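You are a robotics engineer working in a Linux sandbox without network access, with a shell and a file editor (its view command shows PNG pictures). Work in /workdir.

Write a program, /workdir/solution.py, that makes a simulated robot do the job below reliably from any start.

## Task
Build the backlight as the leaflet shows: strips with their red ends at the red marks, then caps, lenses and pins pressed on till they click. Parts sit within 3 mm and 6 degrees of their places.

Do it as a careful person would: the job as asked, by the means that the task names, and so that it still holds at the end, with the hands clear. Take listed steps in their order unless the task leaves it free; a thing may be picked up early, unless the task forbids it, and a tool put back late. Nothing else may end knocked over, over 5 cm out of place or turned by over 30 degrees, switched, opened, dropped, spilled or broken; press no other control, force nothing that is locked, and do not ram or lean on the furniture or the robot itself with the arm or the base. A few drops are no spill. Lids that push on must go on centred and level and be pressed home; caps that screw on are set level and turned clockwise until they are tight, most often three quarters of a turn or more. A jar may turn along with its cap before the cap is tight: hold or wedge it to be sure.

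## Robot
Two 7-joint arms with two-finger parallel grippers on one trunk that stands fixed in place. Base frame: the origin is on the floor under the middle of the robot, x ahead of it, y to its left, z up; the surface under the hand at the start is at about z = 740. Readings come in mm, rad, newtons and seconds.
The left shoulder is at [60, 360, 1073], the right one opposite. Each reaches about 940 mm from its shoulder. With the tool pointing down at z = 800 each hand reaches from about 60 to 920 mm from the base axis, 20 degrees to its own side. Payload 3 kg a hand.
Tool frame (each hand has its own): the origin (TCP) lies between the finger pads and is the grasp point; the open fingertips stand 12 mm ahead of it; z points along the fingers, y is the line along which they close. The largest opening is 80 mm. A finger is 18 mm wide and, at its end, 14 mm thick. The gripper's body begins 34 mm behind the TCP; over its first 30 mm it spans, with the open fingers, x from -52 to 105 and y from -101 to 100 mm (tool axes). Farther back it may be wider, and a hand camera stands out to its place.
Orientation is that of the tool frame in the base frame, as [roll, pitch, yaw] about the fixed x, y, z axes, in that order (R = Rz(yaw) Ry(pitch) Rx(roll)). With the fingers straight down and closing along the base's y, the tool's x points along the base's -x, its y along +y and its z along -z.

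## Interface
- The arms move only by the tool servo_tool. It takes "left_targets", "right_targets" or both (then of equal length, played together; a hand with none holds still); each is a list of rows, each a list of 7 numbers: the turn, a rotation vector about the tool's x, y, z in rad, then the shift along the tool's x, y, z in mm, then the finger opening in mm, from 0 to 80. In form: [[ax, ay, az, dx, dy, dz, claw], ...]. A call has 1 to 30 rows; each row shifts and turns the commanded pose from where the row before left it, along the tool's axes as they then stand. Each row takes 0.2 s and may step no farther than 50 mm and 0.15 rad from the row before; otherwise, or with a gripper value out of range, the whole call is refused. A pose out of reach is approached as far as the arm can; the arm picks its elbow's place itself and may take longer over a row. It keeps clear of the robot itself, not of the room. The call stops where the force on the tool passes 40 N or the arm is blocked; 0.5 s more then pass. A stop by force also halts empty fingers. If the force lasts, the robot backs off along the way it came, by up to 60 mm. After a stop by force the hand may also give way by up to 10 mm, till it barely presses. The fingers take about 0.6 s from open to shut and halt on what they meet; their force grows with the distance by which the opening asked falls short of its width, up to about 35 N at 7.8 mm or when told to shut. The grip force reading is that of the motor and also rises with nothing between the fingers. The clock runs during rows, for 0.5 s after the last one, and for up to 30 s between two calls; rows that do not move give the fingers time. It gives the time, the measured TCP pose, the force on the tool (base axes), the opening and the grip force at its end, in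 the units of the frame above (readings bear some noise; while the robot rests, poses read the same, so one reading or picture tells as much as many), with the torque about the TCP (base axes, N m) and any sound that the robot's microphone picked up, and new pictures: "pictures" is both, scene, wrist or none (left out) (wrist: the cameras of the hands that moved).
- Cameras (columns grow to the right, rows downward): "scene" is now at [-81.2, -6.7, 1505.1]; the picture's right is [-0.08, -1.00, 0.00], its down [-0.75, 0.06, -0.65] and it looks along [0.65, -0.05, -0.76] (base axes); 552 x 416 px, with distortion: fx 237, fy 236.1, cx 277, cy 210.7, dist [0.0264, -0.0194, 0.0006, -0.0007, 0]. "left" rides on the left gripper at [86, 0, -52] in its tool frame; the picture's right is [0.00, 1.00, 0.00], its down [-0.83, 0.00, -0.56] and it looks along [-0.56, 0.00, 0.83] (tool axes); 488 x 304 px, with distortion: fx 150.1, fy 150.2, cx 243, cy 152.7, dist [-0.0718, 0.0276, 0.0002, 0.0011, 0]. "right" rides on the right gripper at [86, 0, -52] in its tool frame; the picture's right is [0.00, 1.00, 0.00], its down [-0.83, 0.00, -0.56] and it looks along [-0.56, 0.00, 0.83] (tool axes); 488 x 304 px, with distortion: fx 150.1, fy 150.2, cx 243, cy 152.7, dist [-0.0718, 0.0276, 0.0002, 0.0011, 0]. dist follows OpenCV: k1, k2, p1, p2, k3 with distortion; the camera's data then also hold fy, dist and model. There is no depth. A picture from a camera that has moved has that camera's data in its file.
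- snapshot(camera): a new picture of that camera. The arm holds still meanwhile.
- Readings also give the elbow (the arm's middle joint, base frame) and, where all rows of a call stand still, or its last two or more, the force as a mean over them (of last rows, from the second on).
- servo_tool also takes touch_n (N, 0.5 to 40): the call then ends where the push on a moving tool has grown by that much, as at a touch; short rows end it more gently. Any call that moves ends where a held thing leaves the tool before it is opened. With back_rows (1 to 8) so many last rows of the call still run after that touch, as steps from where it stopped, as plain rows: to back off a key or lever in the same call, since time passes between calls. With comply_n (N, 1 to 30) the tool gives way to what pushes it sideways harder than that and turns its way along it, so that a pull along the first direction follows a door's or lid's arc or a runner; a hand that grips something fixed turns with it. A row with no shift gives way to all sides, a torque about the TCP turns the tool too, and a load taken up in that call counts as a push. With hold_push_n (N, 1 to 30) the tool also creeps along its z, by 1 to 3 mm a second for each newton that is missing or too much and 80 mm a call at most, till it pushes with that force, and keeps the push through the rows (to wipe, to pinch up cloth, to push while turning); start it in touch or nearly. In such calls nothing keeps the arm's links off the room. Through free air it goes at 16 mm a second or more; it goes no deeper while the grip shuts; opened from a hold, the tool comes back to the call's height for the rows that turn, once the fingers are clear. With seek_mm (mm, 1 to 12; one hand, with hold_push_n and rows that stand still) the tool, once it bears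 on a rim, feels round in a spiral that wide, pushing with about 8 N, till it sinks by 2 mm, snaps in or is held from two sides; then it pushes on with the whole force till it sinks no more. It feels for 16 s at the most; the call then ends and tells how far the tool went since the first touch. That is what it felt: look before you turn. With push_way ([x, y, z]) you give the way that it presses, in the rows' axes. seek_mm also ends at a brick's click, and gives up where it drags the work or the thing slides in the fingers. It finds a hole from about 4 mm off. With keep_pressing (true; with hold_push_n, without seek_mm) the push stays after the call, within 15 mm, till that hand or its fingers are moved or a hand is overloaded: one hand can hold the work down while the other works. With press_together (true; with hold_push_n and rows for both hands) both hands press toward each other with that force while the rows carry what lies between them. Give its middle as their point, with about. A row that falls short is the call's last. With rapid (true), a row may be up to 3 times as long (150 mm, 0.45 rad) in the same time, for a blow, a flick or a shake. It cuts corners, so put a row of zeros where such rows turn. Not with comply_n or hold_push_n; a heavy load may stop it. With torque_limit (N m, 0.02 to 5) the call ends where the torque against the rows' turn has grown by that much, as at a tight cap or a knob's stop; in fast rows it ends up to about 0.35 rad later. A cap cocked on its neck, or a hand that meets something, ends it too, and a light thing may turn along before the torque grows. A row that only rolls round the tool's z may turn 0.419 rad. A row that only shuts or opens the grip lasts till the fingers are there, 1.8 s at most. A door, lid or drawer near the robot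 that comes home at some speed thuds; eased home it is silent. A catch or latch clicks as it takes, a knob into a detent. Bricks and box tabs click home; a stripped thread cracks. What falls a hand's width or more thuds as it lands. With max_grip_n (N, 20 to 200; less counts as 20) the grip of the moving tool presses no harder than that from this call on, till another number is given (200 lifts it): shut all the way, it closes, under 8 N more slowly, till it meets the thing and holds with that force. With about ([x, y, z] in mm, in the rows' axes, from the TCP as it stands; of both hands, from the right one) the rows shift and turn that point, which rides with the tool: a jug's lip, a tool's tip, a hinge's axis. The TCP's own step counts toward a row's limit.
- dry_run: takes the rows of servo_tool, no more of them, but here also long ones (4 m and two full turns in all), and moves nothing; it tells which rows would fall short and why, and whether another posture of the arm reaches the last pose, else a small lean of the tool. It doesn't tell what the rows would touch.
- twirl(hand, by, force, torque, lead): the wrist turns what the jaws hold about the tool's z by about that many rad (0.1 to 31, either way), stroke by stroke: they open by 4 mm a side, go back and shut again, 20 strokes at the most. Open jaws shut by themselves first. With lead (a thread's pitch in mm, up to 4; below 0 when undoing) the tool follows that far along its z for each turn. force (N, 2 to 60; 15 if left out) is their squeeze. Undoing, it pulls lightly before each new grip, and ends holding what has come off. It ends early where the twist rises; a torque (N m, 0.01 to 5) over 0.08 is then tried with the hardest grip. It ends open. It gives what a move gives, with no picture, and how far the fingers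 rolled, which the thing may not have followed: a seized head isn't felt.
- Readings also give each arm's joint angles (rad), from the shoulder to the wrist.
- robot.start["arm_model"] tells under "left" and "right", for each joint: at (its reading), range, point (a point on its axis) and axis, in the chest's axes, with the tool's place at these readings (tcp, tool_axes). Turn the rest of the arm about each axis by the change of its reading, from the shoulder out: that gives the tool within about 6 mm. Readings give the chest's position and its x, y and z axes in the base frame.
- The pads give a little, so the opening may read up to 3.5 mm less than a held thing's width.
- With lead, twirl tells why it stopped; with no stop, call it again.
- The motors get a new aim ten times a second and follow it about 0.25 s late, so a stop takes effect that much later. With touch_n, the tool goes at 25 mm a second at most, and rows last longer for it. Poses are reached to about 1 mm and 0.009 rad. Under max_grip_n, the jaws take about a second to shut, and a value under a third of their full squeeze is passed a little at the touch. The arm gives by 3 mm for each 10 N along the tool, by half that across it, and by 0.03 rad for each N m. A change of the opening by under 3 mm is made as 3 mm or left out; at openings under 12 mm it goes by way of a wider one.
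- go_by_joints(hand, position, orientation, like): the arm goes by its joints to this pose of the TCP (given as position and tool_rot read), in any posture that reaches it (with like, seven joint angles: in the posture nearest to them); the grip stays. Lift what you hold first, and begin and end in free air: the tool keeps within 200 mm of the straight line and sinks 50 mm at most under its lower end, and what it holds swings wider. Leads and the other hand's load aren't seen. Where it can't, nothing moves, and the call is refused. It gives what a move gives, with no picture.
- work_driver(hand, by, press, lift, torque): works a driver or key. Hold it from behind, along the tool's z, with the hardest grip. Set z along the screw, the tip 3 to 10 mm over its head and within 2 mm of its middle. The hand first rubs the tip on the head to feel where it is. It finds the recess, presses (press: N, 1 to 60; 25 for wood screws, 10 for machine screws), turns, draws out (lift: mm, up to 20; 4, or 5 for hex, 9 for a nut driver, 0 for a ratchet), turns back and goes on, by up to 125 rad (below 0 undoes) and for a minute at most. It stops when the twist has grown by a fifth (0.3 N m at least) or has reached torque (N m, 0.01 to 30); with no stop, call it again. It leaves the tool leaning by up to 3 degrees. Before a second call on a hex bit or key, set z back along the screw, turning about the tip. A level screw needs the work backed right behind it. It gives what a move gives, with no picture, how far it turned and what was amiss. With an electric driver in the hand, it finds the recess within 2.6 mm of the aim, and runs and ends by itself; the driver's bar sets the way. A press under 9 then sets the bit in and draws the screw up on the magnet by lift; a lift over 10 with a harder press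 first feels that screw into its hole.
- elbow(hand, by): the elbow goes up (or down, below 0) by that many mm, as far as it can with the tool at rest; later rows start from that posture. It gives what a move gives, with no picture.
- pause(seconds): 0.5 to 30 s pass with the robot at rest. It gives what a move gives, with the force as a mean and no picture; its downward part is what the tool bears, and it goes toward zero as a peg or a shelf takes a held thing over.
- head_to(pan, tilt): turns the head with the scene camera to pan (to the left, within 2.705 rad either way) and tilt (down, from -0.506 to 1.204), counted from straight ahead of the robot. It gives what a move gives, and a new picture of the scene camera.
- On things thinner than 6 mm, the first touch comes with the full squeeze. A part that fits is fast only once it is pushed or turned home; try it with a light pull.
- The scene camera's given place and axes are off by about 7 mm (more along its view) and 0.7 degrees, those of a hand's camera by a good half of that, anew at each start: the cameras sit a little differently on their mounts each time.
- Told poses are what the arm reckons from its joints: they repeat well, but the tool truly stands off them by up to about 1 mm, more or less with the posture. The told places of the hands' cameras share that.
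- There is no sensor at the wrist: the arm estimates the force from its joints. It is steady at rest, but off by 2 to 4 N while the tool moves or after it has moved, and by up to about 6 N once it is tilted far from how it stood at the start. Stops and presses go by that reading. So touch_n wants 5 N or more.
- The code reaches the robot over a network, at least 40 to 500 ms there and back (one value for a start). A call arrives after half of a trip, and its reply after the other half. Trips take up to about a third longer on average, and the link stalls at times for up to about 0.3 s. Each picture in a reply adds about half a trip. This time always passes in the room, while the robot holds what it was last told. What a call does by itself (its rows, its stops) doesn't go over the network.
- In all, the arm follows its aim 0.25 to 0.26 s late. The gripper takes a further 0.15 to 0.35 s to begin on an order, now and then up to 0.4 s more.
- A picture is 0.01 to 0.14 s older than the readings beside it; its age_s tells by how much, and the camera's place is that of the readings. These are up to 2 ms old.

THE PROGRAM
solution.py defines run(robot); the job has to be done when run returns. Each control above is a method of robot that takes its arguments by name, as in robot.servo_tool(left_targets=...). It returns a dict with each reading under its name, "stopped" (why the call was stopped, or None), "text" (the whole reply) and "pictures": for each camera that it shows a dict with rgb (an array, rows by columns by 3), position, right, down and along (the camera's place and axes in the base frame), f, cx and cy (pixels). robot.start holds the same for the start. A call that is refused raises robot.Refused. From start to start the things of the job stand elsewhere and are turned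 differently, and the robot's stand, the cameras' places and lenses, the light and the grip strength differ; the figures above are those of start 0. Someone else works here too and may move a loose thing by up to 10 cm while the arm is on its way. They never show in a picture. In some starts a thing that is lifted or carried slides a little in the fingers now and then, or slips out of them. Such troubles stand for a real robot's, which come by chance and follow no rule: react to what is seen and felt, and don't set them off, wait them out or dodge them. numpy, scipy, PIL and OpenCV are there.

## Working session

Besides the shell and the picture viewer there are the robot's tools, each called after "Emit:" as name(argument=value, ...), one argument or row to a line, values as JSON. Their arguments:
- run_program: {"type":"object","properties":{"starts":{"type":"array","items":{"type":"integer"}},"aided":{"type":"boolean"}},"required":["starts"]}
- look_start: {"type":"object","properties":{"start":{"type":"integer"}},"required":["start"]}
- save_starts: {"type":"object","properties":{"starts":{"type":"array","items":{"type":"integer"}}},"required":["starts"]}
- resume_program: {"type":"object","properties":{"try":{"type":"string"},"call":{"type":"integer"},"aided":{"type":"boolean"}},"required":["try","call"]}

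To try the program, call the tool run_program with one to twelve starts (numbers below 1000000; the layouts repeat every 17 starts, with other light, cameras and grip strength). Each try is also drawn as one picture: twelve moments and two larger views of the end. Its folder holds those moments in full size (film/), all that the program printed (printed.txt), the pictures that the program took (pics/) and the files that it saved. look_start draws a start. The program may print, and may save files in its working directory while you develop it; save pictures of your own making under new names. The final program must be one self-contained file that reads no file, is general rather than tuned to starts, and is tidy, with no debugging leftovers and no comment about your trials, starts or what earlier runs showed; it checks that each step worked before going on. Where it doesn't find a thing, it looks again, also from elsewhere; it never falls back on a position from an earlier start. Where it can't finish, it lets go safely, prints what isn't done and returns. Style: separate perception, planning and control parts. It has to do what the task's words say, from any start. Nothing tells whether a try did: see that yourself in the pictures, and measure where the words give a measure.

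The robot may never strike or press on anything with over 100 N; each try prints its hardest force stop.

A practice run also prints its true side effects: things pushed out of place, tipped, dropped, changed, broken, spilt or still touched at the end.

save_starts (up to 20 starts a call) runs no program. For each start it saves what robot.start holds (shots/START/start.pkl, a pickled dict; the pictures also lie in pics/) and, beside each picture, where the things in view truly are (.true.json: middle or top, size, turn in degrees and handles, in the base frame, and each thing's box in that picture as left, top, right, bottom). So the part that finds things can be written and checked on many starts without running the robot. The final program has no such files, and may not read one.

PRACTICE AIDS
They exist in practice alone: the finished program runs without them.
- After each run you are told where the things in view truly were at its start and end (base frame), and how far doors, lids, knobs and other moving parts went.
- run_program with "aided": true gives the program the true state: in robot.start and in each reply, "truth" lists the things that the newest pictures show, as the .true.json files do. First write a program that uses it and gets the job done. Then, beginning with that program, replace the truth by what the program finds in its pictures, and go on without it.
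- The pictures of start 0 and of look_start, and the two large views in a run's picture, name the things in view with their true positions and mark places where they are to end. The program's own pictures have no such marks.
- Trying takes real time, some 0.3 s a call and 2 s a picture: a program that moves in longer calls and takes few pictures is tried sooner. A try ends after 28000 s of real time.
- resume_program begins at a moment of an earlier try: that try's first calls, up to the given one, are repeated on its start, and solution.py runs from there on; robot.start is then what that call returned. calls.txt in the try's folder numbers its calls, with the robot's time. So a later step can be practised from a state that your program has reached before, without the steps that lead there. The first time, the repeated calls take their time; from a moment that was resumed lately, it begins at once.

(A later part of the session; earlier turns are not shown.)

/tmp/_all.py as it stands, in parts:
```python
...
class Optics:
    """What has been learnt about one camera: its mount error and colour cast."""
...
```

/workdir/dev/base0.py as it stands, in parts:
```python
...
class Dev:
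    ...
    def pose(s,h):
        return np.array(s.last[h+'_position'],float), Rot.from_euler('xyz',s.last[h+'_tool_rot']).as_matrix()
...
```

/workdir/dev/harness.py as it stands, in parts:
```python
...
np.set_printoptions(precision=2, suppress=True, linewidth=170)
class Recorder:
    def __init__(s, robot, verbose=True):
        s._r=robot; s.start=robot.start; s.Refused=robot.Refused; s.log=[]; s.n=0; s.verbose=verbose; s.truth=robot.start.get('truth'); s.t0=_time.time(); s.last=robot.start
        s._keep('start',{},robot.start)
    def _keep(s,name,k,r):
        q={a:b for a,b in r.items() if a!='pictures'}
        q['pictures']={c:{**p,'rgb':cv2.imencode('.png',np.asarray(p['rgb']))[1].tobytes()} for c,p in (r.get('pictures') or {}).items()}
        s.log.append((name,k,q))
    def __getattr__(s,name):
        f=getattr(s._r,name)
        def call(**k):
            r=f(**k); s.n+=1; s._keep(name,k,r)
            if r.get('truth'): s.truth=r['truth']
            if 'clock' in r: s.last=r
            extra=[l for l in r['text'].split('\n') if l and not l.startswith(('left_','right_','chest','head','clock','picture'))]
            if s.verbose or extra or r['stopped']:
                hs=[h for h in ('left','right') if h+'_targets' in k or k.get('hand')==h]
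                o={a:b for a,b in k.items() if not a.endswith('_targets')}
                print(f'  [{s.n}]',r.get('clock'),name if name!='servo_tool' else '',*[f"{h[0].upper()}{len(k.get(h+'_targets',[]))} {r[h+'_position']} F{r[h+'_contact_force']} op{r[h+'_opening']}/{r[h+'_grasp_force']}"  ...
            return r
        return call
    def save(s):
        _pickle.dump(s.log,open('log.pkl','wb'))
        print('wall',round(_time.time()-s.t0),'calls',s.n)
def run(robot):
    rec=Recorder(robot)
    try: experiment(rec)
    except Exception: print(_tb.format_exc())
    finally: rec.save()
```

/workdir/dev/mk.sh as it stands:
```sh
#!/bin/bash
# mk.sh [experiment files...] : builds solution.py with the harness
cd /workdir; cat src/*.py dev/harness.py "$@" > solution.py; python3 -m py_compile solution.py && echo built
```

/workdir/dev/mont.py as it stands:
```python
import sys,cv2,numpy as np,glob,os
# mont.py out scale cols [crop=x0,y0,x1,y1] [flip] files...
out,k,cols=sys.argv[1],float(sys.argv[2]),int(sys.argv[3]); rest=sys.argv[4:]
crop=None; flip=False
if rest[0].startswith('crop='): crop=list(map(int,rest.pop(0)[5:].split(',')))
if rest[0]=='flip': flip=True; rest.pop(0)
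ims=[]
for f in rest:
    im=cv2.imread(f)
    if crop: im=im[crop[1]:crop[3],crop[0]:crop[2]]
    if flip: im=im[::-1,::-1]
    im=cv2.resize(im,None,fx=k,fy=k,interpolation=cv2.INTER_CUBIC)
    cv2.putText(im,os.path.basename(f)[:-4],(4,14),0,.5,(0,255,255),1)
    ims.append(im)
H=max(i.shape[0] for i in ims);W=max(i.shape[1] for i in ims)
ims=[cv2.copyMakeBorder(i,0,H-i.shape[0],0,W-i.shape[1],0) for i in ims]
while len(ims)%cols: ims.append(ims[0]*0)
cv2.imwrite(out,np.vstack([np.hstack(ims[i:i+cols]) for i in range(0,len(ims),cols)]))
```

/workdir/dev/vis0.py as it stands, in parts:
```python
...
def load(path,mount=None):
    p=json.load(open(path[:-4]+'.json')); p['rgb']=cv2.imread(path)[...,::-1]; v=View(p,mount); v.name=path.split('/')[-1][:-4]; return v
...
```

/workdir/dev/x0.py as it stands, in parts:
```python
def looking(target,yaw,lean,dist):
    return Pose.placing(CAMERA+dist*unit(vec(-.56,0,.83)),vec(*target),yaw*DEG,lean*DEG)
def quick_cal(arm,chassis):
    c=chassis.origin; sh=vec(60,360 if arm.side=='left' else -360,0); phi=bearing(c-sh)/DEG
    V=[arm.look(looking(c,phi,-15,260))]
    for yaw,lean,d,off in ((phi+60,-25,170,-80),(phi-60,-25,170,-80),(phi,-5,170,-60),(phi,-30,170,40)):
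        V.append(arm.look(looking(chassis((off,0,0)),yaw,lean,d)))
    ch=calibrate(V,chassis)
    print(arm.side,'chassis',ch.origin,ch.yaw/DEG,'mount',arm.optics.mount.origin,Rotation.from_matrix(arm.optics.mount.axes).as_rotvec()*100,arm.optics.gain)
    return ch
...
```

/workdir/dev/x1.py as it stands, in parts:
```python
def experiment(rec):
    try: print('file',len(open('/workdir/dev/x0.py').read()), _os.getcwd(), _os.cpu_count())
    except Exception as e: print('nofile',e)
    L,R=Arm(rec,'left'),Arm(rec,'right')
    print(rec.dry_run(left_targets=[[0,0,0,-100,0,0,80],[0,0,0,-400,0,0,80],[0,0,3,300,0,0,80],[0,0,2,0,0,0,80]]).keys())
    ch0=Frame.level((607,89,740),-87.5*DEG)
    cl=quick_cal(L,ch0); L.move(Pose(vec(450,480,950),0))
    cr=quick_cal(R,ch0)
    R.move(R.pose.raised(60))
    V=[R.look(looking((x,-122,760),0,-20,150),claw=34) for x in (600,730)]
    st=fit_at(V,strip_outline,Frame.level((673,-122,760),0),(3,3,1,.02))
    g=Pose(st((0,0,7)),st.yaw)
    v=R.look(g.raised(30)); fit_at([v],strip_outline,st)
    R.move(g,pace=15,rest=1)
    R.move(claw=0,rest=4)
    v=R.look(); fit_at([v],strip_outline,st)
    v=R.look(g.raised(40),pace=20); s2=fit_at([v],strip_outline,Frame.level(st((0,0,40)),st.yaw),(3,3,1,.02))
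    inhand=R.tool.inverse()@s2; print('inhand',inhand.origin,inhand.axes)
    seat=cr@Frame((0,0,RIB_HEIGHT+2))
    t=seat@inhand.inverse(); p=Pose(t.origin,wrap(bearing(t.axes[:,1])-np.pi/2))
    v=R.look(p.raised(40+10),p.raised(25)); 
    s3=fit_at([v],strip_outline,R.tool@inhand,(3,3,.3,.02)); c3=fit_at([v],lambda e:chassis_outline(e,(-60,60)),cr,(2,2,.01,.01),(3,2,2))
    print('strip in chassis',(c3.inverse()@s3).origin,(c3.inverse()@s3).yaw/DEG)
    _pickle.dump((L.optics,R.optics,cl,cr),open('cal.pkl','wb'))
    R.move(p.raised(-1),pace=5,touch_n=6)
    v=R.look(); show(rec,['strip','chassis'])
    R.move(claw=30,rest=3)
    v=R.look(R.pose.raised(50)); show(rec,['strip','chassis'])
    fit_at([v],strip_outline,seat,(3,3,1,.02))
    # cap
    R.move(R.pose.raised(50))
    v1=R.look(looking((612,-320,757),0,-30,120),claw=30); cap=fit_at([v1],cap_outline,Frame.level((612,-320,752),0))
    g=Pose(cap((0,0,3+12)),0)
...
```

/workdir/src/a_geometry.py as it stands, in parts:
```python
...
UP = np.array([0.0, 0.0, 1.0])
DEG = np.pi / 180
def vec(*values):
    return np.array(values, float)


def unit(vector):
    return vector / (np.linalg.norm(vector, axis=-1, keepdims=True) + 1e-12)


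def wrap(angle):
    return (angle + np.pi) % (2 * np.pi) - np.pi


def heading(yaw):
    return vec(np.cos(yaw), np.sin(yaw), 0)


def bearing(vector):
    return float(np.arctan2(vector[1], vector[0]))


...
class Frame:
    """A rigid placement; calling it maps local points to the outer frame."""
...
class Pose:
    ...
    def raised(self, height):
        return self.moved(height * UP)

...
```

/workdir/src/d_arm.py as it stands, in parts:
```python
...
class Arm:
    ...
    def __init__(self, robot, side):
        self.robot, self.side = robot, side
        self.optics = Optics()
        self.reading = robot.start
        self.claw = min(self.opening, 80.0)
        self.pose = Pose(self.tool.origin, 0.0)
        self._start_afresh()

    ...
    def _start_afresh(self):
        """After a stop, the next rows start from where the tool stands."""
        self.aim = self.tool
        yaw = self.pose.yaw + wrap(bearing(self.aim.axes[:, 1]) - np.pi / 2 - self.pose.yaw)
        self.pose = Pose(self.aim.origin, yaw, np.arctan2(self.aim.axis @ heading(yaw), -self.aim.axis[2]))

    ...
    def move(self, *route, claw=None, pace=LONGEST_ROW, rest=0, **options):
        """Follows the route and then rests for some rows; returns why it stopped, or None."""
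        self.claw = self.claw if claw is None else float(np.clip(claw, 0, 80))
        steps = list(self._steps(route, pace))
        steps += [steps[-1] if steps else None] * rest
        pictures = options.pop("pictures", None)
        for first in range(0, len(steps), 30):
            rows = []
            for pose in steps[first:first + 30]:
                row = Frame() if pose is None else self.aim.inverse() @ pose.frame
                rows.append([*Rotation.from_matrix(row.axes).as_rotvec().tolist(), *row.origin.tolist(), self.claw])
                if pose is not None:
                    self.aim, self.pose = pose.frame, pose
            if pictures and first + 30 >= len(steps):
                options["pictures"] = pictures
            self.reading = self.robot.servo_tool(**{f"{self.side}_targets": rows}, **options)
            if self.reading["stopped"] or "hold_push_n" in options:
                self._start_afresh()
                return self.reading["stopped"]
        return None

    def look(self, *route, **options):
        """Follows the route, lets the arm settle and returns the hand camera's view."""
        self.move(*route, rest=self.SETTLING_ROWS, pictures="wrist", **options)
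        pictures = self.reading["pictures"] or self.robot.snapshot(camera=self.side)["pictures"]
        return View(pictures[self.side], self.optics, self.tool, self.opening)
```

```bash
cd /workdir && cat >> dev/lib.py <<'E'
def loadlog(run):
    L=pickle.load(open(glob.glob(f'/workdir/runs/{run}*/log.pkl')[0],'rb'))
    for n,k,q in L:
        for p in q['pictures'].values():
            if isinstance(p['rgb'],bytes): p['rgb']=cv2.imdecode(np.frombuffer(p['rgb'],np.uint8),1)
    return L
E
cat > /tmp/q.py <<'E'
import sys; sys.path.insert(0,'/workdir/dev')
from lib import *
L=loadlog('007')
print(L[14][2].keys()); print(L[1][2]['left hand would fall short'])
for i,(n,k,q) in enumerate(L):
    for h,m in (('left',1),('right',-1)):
        if h+'_targets' in k and 'clock' in q:
            tool=Frame(q[h+'_position'],Rotation.from_euler('xyz',q[h+'_tool_rot']).as_matrix())
            fl=tool.origin-207*tool.axis-vec(60,360*m,1073); f=unit(fl)
            for _ in range(8):
                out=unit(f-(f@tool.axis)*tool.axis); w=fl-88*out; s=np.linalg.norm(w)
                pitch=np.arcsin(w[2]/s)-np.arccos(min(1,(392.8**2+s*s-326.6**2)/(2*392.8*s)))-12.1*DEG
                f=heading(bearing(w))*np.cos(pitch)+UP*np.sin(pitch)
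            j7=m*np.arctan2(out@tool.axes[:,1]*-1,-out@tool.axes[:,0])
            print(i,h,round(s),'j6',round(np.arccos(f@tool.axis),2),'j7',round(j7,2),q[h+'_joint angles'],'short' if 'out of reach' in q['text'] else '')
E
python3 /tmp/q.py
```

```text
dict_keys(['stopped', 'text', 'clock', 'left_position', 'left_tool_rot', 'left_contact_force', 'left_moment', 'left_opening', 'left_grasp_force', 'left_joint angles', 'left_elbow', 'right_position', 'right_tool_rot', 'right_contact_force', 'right_moment', 'right_opening', 'right_grasp_force', 'right_joint angles', 'right_elbow', 'right hand out of reach, approached as far as the arm can', "right joints allow a turn about the tool's z of", 'chest position', 'chest axes', 'head pan, tilt', 'truth', 'pictures'])
row 2, 3, 4 (row 2: the arm is stretched; short by 240.0 mm and 0.0 rad; another posture of the arm reaches the last pose)
2 left 568 j6 1.14 j7 0.0 [0.267, 0.476, 0.216, 1.796, -0.105, 1.145, 0.068] 
3 left 573 j6 1.07 j7 0.58 [0.129, 0.646, 0.099, 1.778, 0.288, 1.049, 0.62] 
4 left 552 j6 0.97 j7 -0.71 [0.278, 0.611, 0.218, 1.855, -0.597, 1.018, -0.632] 
5 left 513 j6 0.7 j7 -0.08 [0.178, 0.511, 0.194, 2.025, -0.157, 0.709, 0.016] 
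6 left 694 j6 1.6 j7 0.04 [0.394, 1.073, 0.195, 1.0, -0.129, 1.602, 0.108] 
7 left 330 j6 0.69 j7 -0.31 [-0.182, -0.227, -0.124, 2.67, -0.037, 0.695, -0.281] 
8 right 664 j6 1.35 j7 0.0 [0.532, 0.798, 0.227, 1.26, -0.159, 1.363, 0.082] 
9 right 719 j6 1.67 j7 -0.49 [0.749, 1.299, 0.202, 0.485, -0.36, 1.695, -0.452] short
10 right 719 j6 1.67 j7 -0.42 [0.742, 1.302, 0.204, 0.476, -0.335, 1.71, -0.389] short
11 right 626 j6 0.82 j7 -1.5 [0.38, 0.815, 0.44, 1.487, -0.476, 0.881, -1.285] 
12 right 713 j6 1.23 j7 -1.28 [0.714, 1.211, 0.19, 0.726, -0.7, 1.272, -1.244] 
13 right 709 j6 1.28 j7 -1.32 [0.702, 1.093, 0.199, 0.794, -0.688, 1.318, -1.269] 
14 right 719 j6 1.39 j7 -1.35 [0.75, 1.309, 0.159, 0.401, -0.627, 1.461, -1.353] short
15 right 719 j6 1.4 j7 -1.32 [0.777, 1.297, 0.152, 0.429, -0.625, 1.456, -1.316] short
16 right 710 j6 1.17 j7 -1.57 [0.511, 1.124, 0.251, 0.785, -0.368, 1.196, -1.496] 
17 right 712 j6 1.15 j7 -1.57 [0.513, 1.183, 0.243, 0.75, -0.372, 1.168, -1.499] 
18 right 712 j6 1.15 j7 -1.57 [0.513, 1.183, 0.243, 0.75, -0.372, 1.168, -1.499] 
19 right 712 j6 1.15 j7 -1.57 [0.513, 1.183, 0.243, 0.75, -0.372, 1.168, -1.499] 
20 right 709 j6 1.18 j7 -1.57 [0.51, 1.103, 0.251, 0.798, -0.367, 1.204, -1.494] 
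21 right 560 j6 0.86 j7 -1.98 [0.433, 0.469, 0.476, 1.815, -0.435, 0.909, -1.815] 
```

```bash
cd /workdir && cat > src/c1_reach.py <<'E'


# =============================================================================
# Planning
# =============================================================================

class Reach:
    """An arm's kinematics with the elbow up, as far as planning needs them."""

    UPPER_ARM, FOREARM, FOREARM_KINK = 326.6, 392.8, 12.1 * DEG
    WRIST_TO_TCP, WRIST_OFFSET = 207.0, 88.0
    SPAN = (270.0, 711.0)
    ROLL = (-3.45, 1.88)

    def __init__(self, start, side):
        self.mirror = 1 if side == "left" else -1
        self.shoulder = vec(*start["chest position"]) + start["arm_model"][side]["point"][0]

    def outward(self, point):
        return bearing(point - self.shoulder)

    def yaws(self, point, yaw, period=2 * np.pi):
        """The windings of a yaw that the wrist may have at that point."""
        middle = self.outward(point) + self.mirror * sum(self.ROLL) / 2
        first = middle - np.pi + (yaw - middle + np.pi) % period
        return list(np.arange(first, middle + np.pi, period))

    def strain(self, pose):
        """0 for an easy pose, rising toward the arm's limits, and infinite beyond them."""
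        tool = pose.frame
        flange = tool.origin - self.WRIST_TO_TCP * tool.axis - self.shoulder
        forearm = unit(flange)
        for _ in range(4):
            offset = unit(forearm - (forearm @ tool.axis) * tool.axis)
            wrist = flange - self.WRIST_OFFSET * offset
            span = np.linalg.norm(wrist)
            sag = np.arccos(np.clip((self.FOREARM ** 2 + span ** 2 - self.UPPER_ARM ** 2)
                                    / (2 * self.FOREARM * span), -1, 1))
            pitch = np.arcsin(wrist[2] / span) - sag - self.FOREARM_KINK
            forearm = np.cos(pitch) * heading(bearing(wrist)) + np.sin(pitch) * UP
        bend = np.arccos(forearm @ tool.axis)
        twist = abs(wrap(np.arctan2(offset @ np.cross(UP, heading(bearing(wrist))), offset @ heading(bearing(wrist)))))
        winding = pose.yaw - bearing(wrist)
        roll = self.mirror * (winding + wrap(np.arctan2(-offset @ tool.axes[:, 1], -offset @ tool.axes[:, 0]) - winding))
        if not (self.SPAN[0] < span < self.SPAN[1] and self.ROLL[0] < roll < self.ROLL[1]
                and bend > 10 * DEG and twist < 85 * DEG):
            return np.inf
        return (max(0, span - 670) / 40) ** 2 + max(0, 30 * DEG - bend) / (10 * DEG) + max(0, twist - 1.0) / 0.3

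    def allows(self, *poses):
        return all(np.isfinite(self.strain(pose)) for pose in poses)
E
python3 - <<'E'
s=open('/workdir/src/d_arm.py').read()
s=s.replace("""        self.optics = Optics()
""","""        self.optics, self.reach = Optics(), Reach(robot.start, side)
""")
s=s.replace("""            if self.reading["stopped"] or "hold_push_n" in options:
                self._start_afresh()
                return self.reading["stopped"]
""","""            stopped = self.reading["stopped"] or ("out of reach" if "out of reach" in self.reading["text"] else None)
            if stopped or "hold_push_n" in options:
                self._start_afresh()
                return stopped
""")
open('/workdir/src/d_arm.py','w').write(s)
s=open('/workdir/dev/harness.py').read()
s=s.replace("'clock','picture'))]","'clock','picture','left joints allow','right joints allow'))]")
s=s.replace("class Recorder:","""import sys as _sys, types as _types
def _expose():
    m=_types.ModuleType('solmod'); _sys.modules['solmod']=m
    for k,v in list(globals().items()):
        if isinstance(v,type) and v.__module__ in (__name__,'solmod') or isinstance(v,_types.FunctionType) and v.__module__==__name__:
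            v.__module__='solmod'; setattr(m,k,v)
class Recorder:""")
s=s.replace("    rec=Recorder(robot)\n","    _expose(); rec=Recorder(robot)\n")
open('/workdir/dev/harness.py','w').write(s)
s=open('/workdir/dev/x0.py').read()
a=s.index("def quick_cal"); b=s.index("    ch=calibrate")
s=s[:a]+'''def best_look(arm,target,yaw,lean,dist):
    c=[(abs(dy)/30+abs(dl)/8,looking(target,yaw+dy,lean+dl,dist)) for dy in range(-60,61,15) for dl in range(0,41,5)]
    return min(c,key=lambda q:q[0]+arm.reach.strain(q[1]))[1]
def quick_cal(arm,chassis):
    c=chassis.origin; phi=arm.reach.outward(c)/DEG
    V=[arm.look(best_look(arm,c,phi,-15,260))]
    for yaw,lean,d,off in ((phi+60,-25,170,-60),(phi,-5,170,-80),(phi-60,-25,170,-60),(phi,-30,170,40)):
        V.append(arm.look(best_look(arm,chassis((off,0,0)),yaw,lean,d)))
'''+s[b:]
open('/workdir/dev/x0.py','w').write(s)
s=open('/workdir/dev/x1.py').read()
a=s.index("    try: print"); b=s.index("    L,R=")
s=s[:a]+s[b:]
a=s.index("    print(rec.dry_run"); b=s.index("    ch0=")
s=s[:a]+s[b:]
s=s.replace("    R.move(R.pose.raised(60))\n    V=","    _pickle.dump((L.optics,R.optics,cl,cr),open('cal.pkl','wb'))\n    V=")
s=s.replace("    _pickle.dump((L.optics,R.optics,cl,cr),open('cal.pkl','wb'))\n    R.move(p.raised(-1)","    R.move(p.raised(-1)")
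s=s.replace("R.look(looking((x,-122,760),0,-20,150),claw=34)","R.look(best_look(R,(x,-122,760),0,-20,170),claw=34)")
open('/workdir/dev/x1.py','w').write(s)
E
dev/mk.sh dev/x0.py dev/x1.py
```

```text
built
```

Emit:
run_program(
  starts=[3],
  aided=true,
)

```text
start 3: the program ran to its end; ended at 109 s after 52 calls; force stops 0; side effects: none; picture: runs/008_start3/film.png
truly, at the start (base frame, mm): backlight chassis middle [607.0, 89.0, 750.0], turned -87.0 degrees; diode strip middle [673.0, -122.0, 762.0], turned 0.0 degrees; diode strip middle [673.0, -172.0, 762.0], turned 0.0 degrees; diode strip middle [673.0, -222.0, 762.0], turned 0.0 degrees; retaining cap middle [612.0, -320.0, 757.0], turned 69.0 degrees; retaining cap middle [570.0, -339.0, 757.0], turned 123.0 degrees; retaining cap middle [702.0, -288.0, 745.0], turned 49.0 degrees; retaining cap middle [523.0, -375.0, 745.0], turned 45.0 degrees; diode lens middle [800.0, 455.0, 744.0], turned 155.0 degrees; diode lens middle [747.0, 370.0, 756.0], turned -90.0 degrees; diode lens middle [781.0, 237.0, 744.0], turned 87.0 degrees; diode lens middle [691.0, 461.0, 744.0], turned 90.0 degrees; diode lens middle [701.0, 370.0, 756.0], turned -90.0 degrees; diode lens middle [701.0, 328.0, 756.0], turned -90.0 degrees; diode lens middle [522.0, 376.0, 744.0], turned 33.0 degrees; diode lens middle [642.0, 376.0, 756.0], turned 31.0 degrees
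truly, at the end (base frame, mm): backlight chassis middle [608.0, 89.0, 750.0], turned -88.0 degrees; diode strip middle [608.0, 89.0, 755.0], turned -88.0 degrees; diode strip middle [673.0, -172.0, 762.0], turned 0.0 degrees; diode strip middle [673.0, -222.0, 762.0], turned 0.0 degrees; retaining cap middle [866.0, -263.0, 745.0], turned 63.0 degrees; retaining cap middle [907.0, -355.0, 745.0], turned -45.0 degrees; retaining cap middle [614.0, -46.0, 759.0], turned 75.0 degrees; retaining cap middle [570.0, -339.0, 757.0], turned 123.0 degrees; retaining cap middle [702.0, -288.0, 745.0], turned 49.0 degrees; retaining cap middle [523.0, -375.0, 745.0], turned 45.0 degrees; diode lens middle [800.0, 455.0, 744.0], turned 155.0 degrees; diode lens middle [747.0, 370.0, 756.0], turned -90.0 degrees; diode lens middle [781.0, 237.0, 744.0], turned 87.0 degrees; diode lens middle [691.0, 461.0, 744.0], turned 90.0 degrees; diode lens middle [701.0, 370.0, 756.0], turned -90.0 degrees; diode lens middle [701.0, 328.0, 756.0], turned -90.0 degrees
4/47.0 {'pictures': 'wrist'}  
   fit [521.66 377.15 740.51] -0.0 1.0 24
inhand [-0.54 -1.05 13.9 ]
  [45] 97.0  L11 [602.2, 169.4, 786.2] F[1.3, -0.1, 0.9] op16.4/47.2 {'pictures': 'wrist'}  
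  [46] 98.8  L5 [602.0, 169.3, 769.4] F[1.7, -0.4, 3.0] op16.4/47.7 {'touch_n': 6} stopped in row 5 (left hand): the force on the tool changed by as much as was asked; the commanded pose now lies on the row's line, as far along as the tool got stopped in row 5 (left hand): the force on the tool changed by as much as was asked; the commanded pose now lies on the row's line, as far along as the tool got
lens foot [-0.77 -0.48  3.51]
  [47] 100.0  L3 [602.1, 169.2, 769.4] F[1.7, -0.5, 3.1] op16.4/46.8 {'pictures': 'wrist'}  
   T diode lens [747.0, 370.0, 756.0] -90.0 0 [752.0, 760.0]
   T diode lens [781.0, 237.0, 744.0] 87.0 0 [740.0, 748.0]
   T diode lens [691.0, 461.0, 744.0] 90.0 180 [740.0, 748.0]
   T diode lens [701.0, 370.0, 756.0] -90.0 0 [752.0, 760.0]
   T diode lens [701.0, 328.0, 756.0] -90.0 0 [752.0, 760.0]
   T diode lens [603.0, 170.0, 760.0] 30.0 0 [755.0, 764.0]
   T diode lens [642.0, 376.0, 756.0] 31.0 0 [752.0, 760.0]
   T diode lens [672.0, 276.0, 744.0] -15.0 180 [740.0, 748.0]
  [48] 101.6  L5 [602.9, 168.7, 768.0] F[0.1, 1.2, 10.4] op16.4/47.0 {'hold_push_n': 10}  
lens foot [ 0.18 -1.08  2.11]
  [49] 103.2  L5 [603.0, 168.6, 767.9] F[-3.0, 0.9, 18.9] op16.4/47.2 {'hold_push_n': 20}  
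lens foot [ 0.31 -1.2   2.01]
  [50] 104.8  L5 [603.1, 168.7, 766.7] F[-7.7, 3.9, 30.2] op16.4/46.9 {'hold_push_n': 30}  heard: snap
lens foot [ 0.45 -1.1   0.81]
  [51] 107.2  L3 [603.8, 168.8, 766.8] F[2.5, 0.5, 2.5] op28.5/0.1   
  [52] 108.6  L4 [602.1, 168.9, 794.2] F[0.4, 0.4, 0.5] op28.5/0.2 {'pictures': 'wrist'}  
   T backlight chassis [608.0, 89.0, 750.0] -88.0 0 [740.0, 761.0]
   T diode strip [608.0, 89.0, 755.0] -88.0 0 [751.0, 760.0]
   T diode strip [673.0, -172.0, 762.0] 0.0 0 [758.0, 767.0]
   T diode strip [673.0, -222.0, 762.0] 0.0 0 [758.0, 767.0]
   T diode lens [800.0, 455.0, 744.0] 155.0 0 [740.0, 748.0]
   T diode lens [747.0, 370.0, 756.0] -90.0 0 [752.0, 760.0]
   T diode lens [781.0, 237.0, 744.0] 87.0 0 [740.0, 748.0]
   T diode lens [691.0, 461.0, 744.0] 90.0 180 [740.0, 748.0]
   T diode lens [701.0, 370.0, 756.0] -90.0 0 [752.0, 760.0]
   T diode lens [701.0, 328.0, 756.0] -90.0 0 [752.0, 760.0]
   T diode lens [605.0, 169.0, 757.0] 29.0 0 [753.0, 761.0]
   T diode lens [642.0, 376.0, 756.0] 31.0 0 [752.0, 760.0]
wall 283 calls 52
```

```bash
cd /workdir && cat runs/008_start3/printed.txt | sed 's/stopped in row \([0-9]*\) ([a-z]* hand): the force on the tool changed by as much as was asked; the commanded pose now lies on the row.s line, as far along as the tool got/TOUCH\1/g' | grep -v 'T diode lens' | cut -c1-250 | sed -n '12,110p'; python3 dev/mont.py v/a.png 1.05 3 runs/008_start3/pics/0{13,14,15,16,17,18,21,22,23,26,27,29}_*.png; ls runs/008_start3/pics | grep png | tr '\n' ' '
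```

```text
  [11] 33.4  R13 [625.5, 62.3, 826.7] F[0.8, 2.5, -1.0] op80.0/0.0 {'pictures': 'wrist'}  
right chassis [607.4   88.98 739.72] -87.43187641011552 mount [-0.53  0.89  4.94] [-0.16 -0.09  1.02] [1.   0.99 1.01]
  [12] 35.9  R8 [621.5, -121.8, 846.7] F[0.4, 0.3, -0.6] op33.5/0.1 {'pictures': 'wrist'}  
  [13] 37.7  R6 [744.2, -121.9, 848.5] F[0.0, 0.2, 0.5] op33.5/0.0 {'pictures': 'wrist'}  
   fit [ 673.1  -122.13  759.78] -0.07 1.0 182
  [14] 39.5  R5 [673.0, -122.4, 796.8] F[1.2, -0.8, 0.6] op33.5/0.0 {'pictures': 'wrist'}  
   fit [ 672.68 -121.88  759.78] -0.16 0.98 96
  [15] 40.8  R3 [672.8, -122.1, 767.0] F[0.4, 0.7, -0.1] op33.5/0.0   
  [16] 42.6  R4 [672.8, -122.1, 767.0] F[0.6, 0.7, 0.0] op18.7/47.2   
  [17] 43.8  R3 [672.7, -122.1, 767.0] F[0.5, 0.6, 0.1] op18.7/46.6 {'pictures': 'wrist'}  
   fit [ 673.25 -122.14  759.78] -0.14 0.93 67
  [18] 45.4  R5 [672.9, -122.2, 807.1] F[1.5, 0.2, -1.3] op18.7/46.8 {'pictures': 'wrist'}  
   fit [ 673.28 -122.25  800.57] -0.16 0.91 64
inhand [-0.37 -0.03  6.53] [[-1. -0. -0.]
 [-0.  1. -0.]
 [ 0. -0. -1.]]
  [19] 49.1  R15 [606.9, 89.3, 782.5] F[0.9, 0.1, 0.3] op18.7/46.7 {'pictures': 'wrist'}  
   fit [607.06  89.08 775.63] -86.95 0.89 64
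   fit [607.37  89.03 739.72] -87.6 0.76 51
strip in chassis [-0.06 -0.3  35.9 ] 0.6531020351173936
  [20] 51.3  R6 [607.2, 89.3, 759.7] F[-0.3, 0.5, 2.7] op18.7/47.0 {'touch_n': 6} TOUCH6 TOUCH6
  [21] 52.5  R3 [607.2, 89.3, 759.7] F[-0.5, 0.7, 2.5] op18.7/47.6 {'pictures': 'wrist'}  
   T backlight chassis [607.0, 89.0, 750.0] -87.0 0 [740.0, 761.0]
   T diode strip [607.0, 89.0, 756.0] -87.0 0 [751.0, 760.0]
   T diode strip [673.0, -172.0, 762.0] 0.0 0 [758.0, 767.0]
   T diode strip [673.0, -222.0, 762.0] 0.0 0 [758.0, 767.0]
   T strip rest [673.0, -172.0, 749.0] -90.0 0 [740.0, 758.0]
  [22] 54.1  R3 [607.1, 88.9, 759.7] F[-0.2, 1.2, 2.2] op29.6/0.1   
  [23] 55.7  R5 [607.1, 89.1, 809.3] F[1.5, -0.2, -0.4] op29.6/0.1 {'pictures': 'wrist'}  
   T backlight chassis [607.0, 89.0, 750.0] -87.0 0 [740.0, 761.0]
   T diode strip [607.0, 88.0, 755.0] -87.0 0 [751.0, 760.0]
   T diode strip [673.0, -172.0, 762.0] 0.0 0 [758.0, 767.0]
   T diode strip [673.0, -222.0, 762.0] 0.0 0 [758.0, 767.0]
   T strip rest [673.0, -172.0, 749.0] -90.0 0 [740.0, 758.0]
   fit [607.29  88.33 752.8 ] -87.51 0.98 97
  [24] 56.8  R2 [607.8, 89.4, 858.8] F[0.7, 0.2, -0.1] op29.6/0.1   
  [25] 60.4  R15 [652.7, -320.6, 789.4] F[0.8, 0.6, 0.6] op29.6/0.1 {'pictures': 'wrist'}  
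   fit [ 612.64 -320.2   752.  ] -0.01 1.0 23
  [26] 62.4  R7 [613.4, -320.2, 789.9] F[1.5, 0.1, -0.2] op29.6/0.1 {'pictures': 'wrist'}  
   fit [ 612.67 -320.31  751.7 ] -0.01 1.0 51
  [27] 63.7  R3 [613.3, -320.4, 767.7] F[1.1, 0.7, 1.5] op29.6/0.1   
  [28] 65.5  R4 [613.3, -320.4, 767.7] F[1.2, 0.7, 1.4] op10.5/47.3   
  [29] 66.7  R3 [613.3, -320.4, 767.7] F[1.2, 0.7, 1.4] op10.5/47.1 {'pictures': 'wrist'}  
   fit [ 612.72 -320.25  751.7 ] -0.02 0.77 10
inhand [ 0.57  0.18 16.01]
  [30] 69.8  R12 [614.5, -46.3, 787.2] F[0.8, 0.4, 0.9] op10.5/46.6 {'pictures': 'wrist'}  
  [31] 71.6  R5 [614.6, -45.8, 769.7] F[1.6, -0.9, 1.3] op10.5/46.6 {'touch_n': 6} TOUCH5 TOUCH5
cap foot [0.5  0.17 2.47]
  [32] 72.8  R3 [614.6, -45.8, 769.7] F[1.7, -0.9, 1.5] op10.5/46.9 {'pictures': 'wrist'}  
   T retaining cap [907.0, -355.0, 745.0] -45.0 0 [740.0, 751.0]
   T retaining cap [614.0, -46.0, 760.0] 69.0 0 [754.0, 765.0]
   T retaining cap [702.0, -288.0, 745.0] 49.0 0 [740.0, 751.0]
   T cap board [558.0, -328.0, 746.0] -102.0 0 [740.0, 752.0]
  [33] 74.5  R5 [614.6, -45.8, 769.6] F[1.7, -0.2, 8.7] op10.5/46.9 {'hold_push_n': 10}  
cap foot [0.57 0.24 2.37]
  [34] 76.0  R5 [614.7, -45.7, 769.3] F[-2.9, -2.8, 19.2] op10.5/46.8 {'hold_push_n': 20}  
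cap foot [0.67 0.34 2.07]
  [35] 77.6  R5 [614.8, -46.0, 768.1] F[-7.1, -5.3, 30.2] op10.5/46.5 {'hold_push_n': 30}  heard: snap
cap foot [0.77 0.04 0.87]
  [36] 78.8  R3 [614.9, -46.0, 768.1] F[-6.9, -5.1, 30.0] op10.5/47.0 {'pictures': 'wrist'}  
   T retaining cap [907.0, -355.0, 745.0] -45.0 0 [740.0, 751.0]
   T retaining cap [614.0, -46.0, 759.0] 72.0 1 [753.0, 764.0]
   T retaining cap [702.0, -288.0, 745.0] 49.0 0 [740.0, 751.0]
   T cap board [558.0, -328.0, 746.0] -102.0 0 [740.0, 752.0]
  [37] 81.1  R3 [614.5, -46.3, 768.1] F[1.1, -1.3, 1.5] op21.4/0.1   
  [38] 82.5  R4 [614.4, -46.6, 794.2] F[2.5, 1.3, -0.3] op21.4/0.0 {'pictures': 'wrist'}  
   T backlight chassis [608.0, 88.0, 750.0] -87.0 0 [740.0, 761.0]
   T diode strip [607.0, 88.0, 755.0] -87.0 0 [751.0, 760.0]
   T diode strip [673.0, -172.0, 762.0] 0.0 0 [758.0, 767.0]
   T diode strip [673.0, -222.0, 762.0] 0.0 0 [758.0, 767.0]
   T retaining cap [866.0, -263.0, 745.0] 63.0 0 [740.0, 751.0]
   T retaining cap [907.0, -355.0, 745.0] -45.0 0 [740.0, 751.0]
   T retaining cap [614.0, -47.0, 759.0] 75.0 0 [753.0, 764.0]
   T retaining cap [702.0, -288.0, 745.0] 49.0 0 [740.0, 751.0]
   T strip rest [673.0, -172.0, 749.0] -90.0 0 [740.0, 758.0]
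   T cap board [558.0, -328.0, 746.0] -102.0 0 [740.0, 752.0]
  [39] 85.6  R12 [448.2, -479.9, 937.6] F[1.9, 2.1, -1.0] op21.4/0.0   
  [40] 87.8  L8 [561.3, 376.4, 775.8] F[-0.7, 1.5, 1.0] op33.9/0.0 {'pictures': 'wrist'}  
   fit [521.57 376.27 740.  ] 0.0 1.0 34
  [41] 89.8  L7 [521.0, 377.1, 775.8] F[1.8, -1.0, 0.3] op33.9/0.1 {'pictures': 'wrist'}  
   fit [521.62 376.17 740.51] 0.0 0.91 62
  [42] 91.1  L3 [521.1, 377.3, 753.9] F[0.4, 0.6, -0.3] op33.9/0.0   
  [43] 92.9  L4 [521.1, 377.2, 753.9] F[0.4, 0.7, -0.2] op16.4/47.0   
  [44] 94.1  L3 [521.1, 377.2, 753.9] F[0.4, 0.7, -0.1] op16.4/47.0 {'pictures': 'wrist'}  
   fit [521.66 377.15 740.51] -0.0 1.0 24
inhand [-0.54 -1.05 13.9 ]
  [45] 97.0  L11 [602.2, 169.4, 786.2] F[1.3, -0.1, 0.9] op16.4/47.2 {'pictures': 'wrist'}  
  [46] 98.8  L5 [602.0, 169.3, 769.4] F[1.7, -0.4, 3.0] op16.4/47.7 {'touch_n': 6} TOUCH5 TOUCH5
lens foot [-0.77 -0.48  3.51]
  [47] 100.0  L3 [602.1, 169.2, 769.4] F[1.7, -0.5, 3.1] op16.4/46.8 {'pictures': 'wrist'}  
  [48] 101.6  L5 [602.9, 168.7, 768.0] F[0.1, 1.2, 10.4] op16.4/47.0 {'hold_push_n': 10}  
lens foot [ 0.18 -1.08  2.11]
  [49] 103.2  L5 [603.0, 168.6, 767.9] F[-3.0, 0.9, 18.9] op16.4/47.2 {'hold_push_n': 20}  
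lens foot [ 0.31 -1.2   2.01]
  [50] 104.8  L5 [603.1, 168.7, 766.7] F[-7.7, 3.9, 30.2] op16.4/46.9 {'hold_push_n': 30}  heard: snap
lens foot [ 0.45 -1.1   0.81]
  [51] 107.2  L3 [603.8, 168.8, 766.8] F[2.5, 0.5, 2.5] op28.5/0.1   
  [52] 108.6  L4 [602.1, 168.9, 794.2] F[0.4, 0.4, 0.5] op28.5/0.2 {'pictures': 'wrist'}  
   T backlight chassis [608.0, 89.0, 750.0] -88.0 0 [740.0, 761.0]
000_left.png 000_right.png 000_scene.png 001_left.png 002_left.png 004_left.png 005_left.png 007_left.png 010_right.png 011_right.png 013_right.png 014_right.png 016_right.png 017_right.png 019_right.png 020_right.png 024_right.png 025_right.png 026_right.png 029_right.png 032_right.png 034_right.png 036_right.png 040_right.png 041_right.png 044_right.png 049_right.png 051_right.png 054_left.png 055_left.png 059_left.png 060_left.png 063_left.png 069_left.png [ WARN:0@0.031] global loadsave.cpp:275 findDecoder imread_('runs/008_start3/pics/015_*.png'): can't open/read file: check file path/integrity
Traceback (most recent call last):
  File "/workdir/dev/mont.py", line 12, in <module>
    im=cv2.resize(im,None,fx=k,fy=k,interpolation=cv2.INTER_CUBIC)
cv2.error: OpenCV(4.12.0) /io/opencv/modules/imgproc/src/resize.cpp:4208: error: (-215:Assertion failed) !ssize.empty() in function 'resize'
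```

View /workdir/v/a.png

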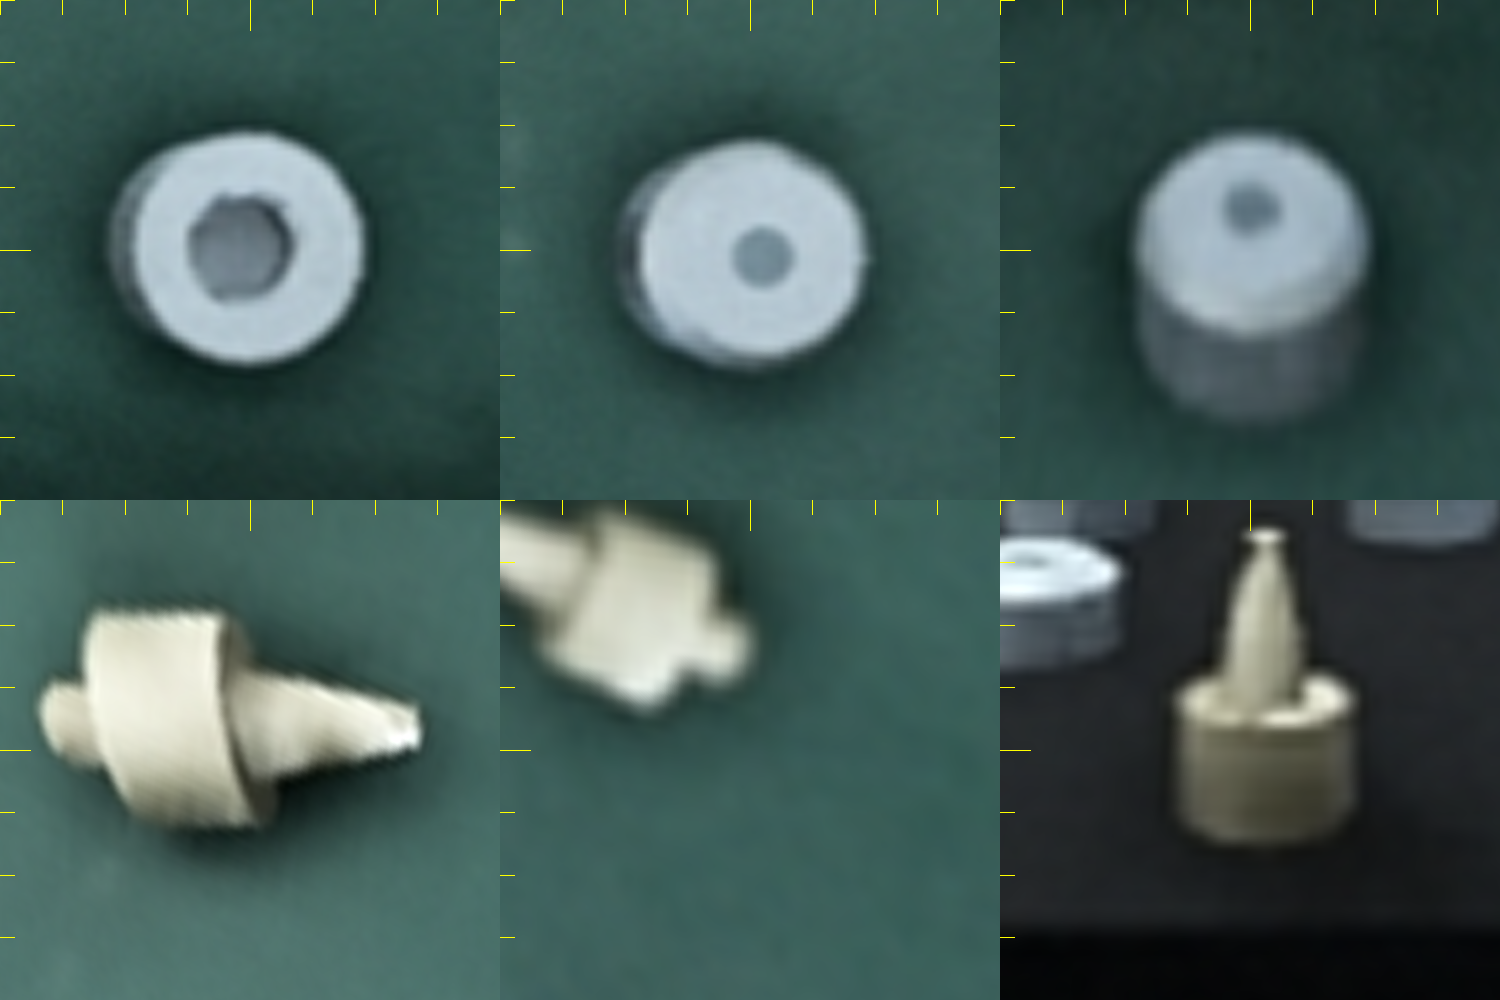

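```bash
cd /workdir && python3 dev/mont.py v/a.png 1.05 3 runs/008_start3/pics/0{20,25,26,32,36,40,41,51,55,59,60,69}_*.png
```

```text
(no output)
```

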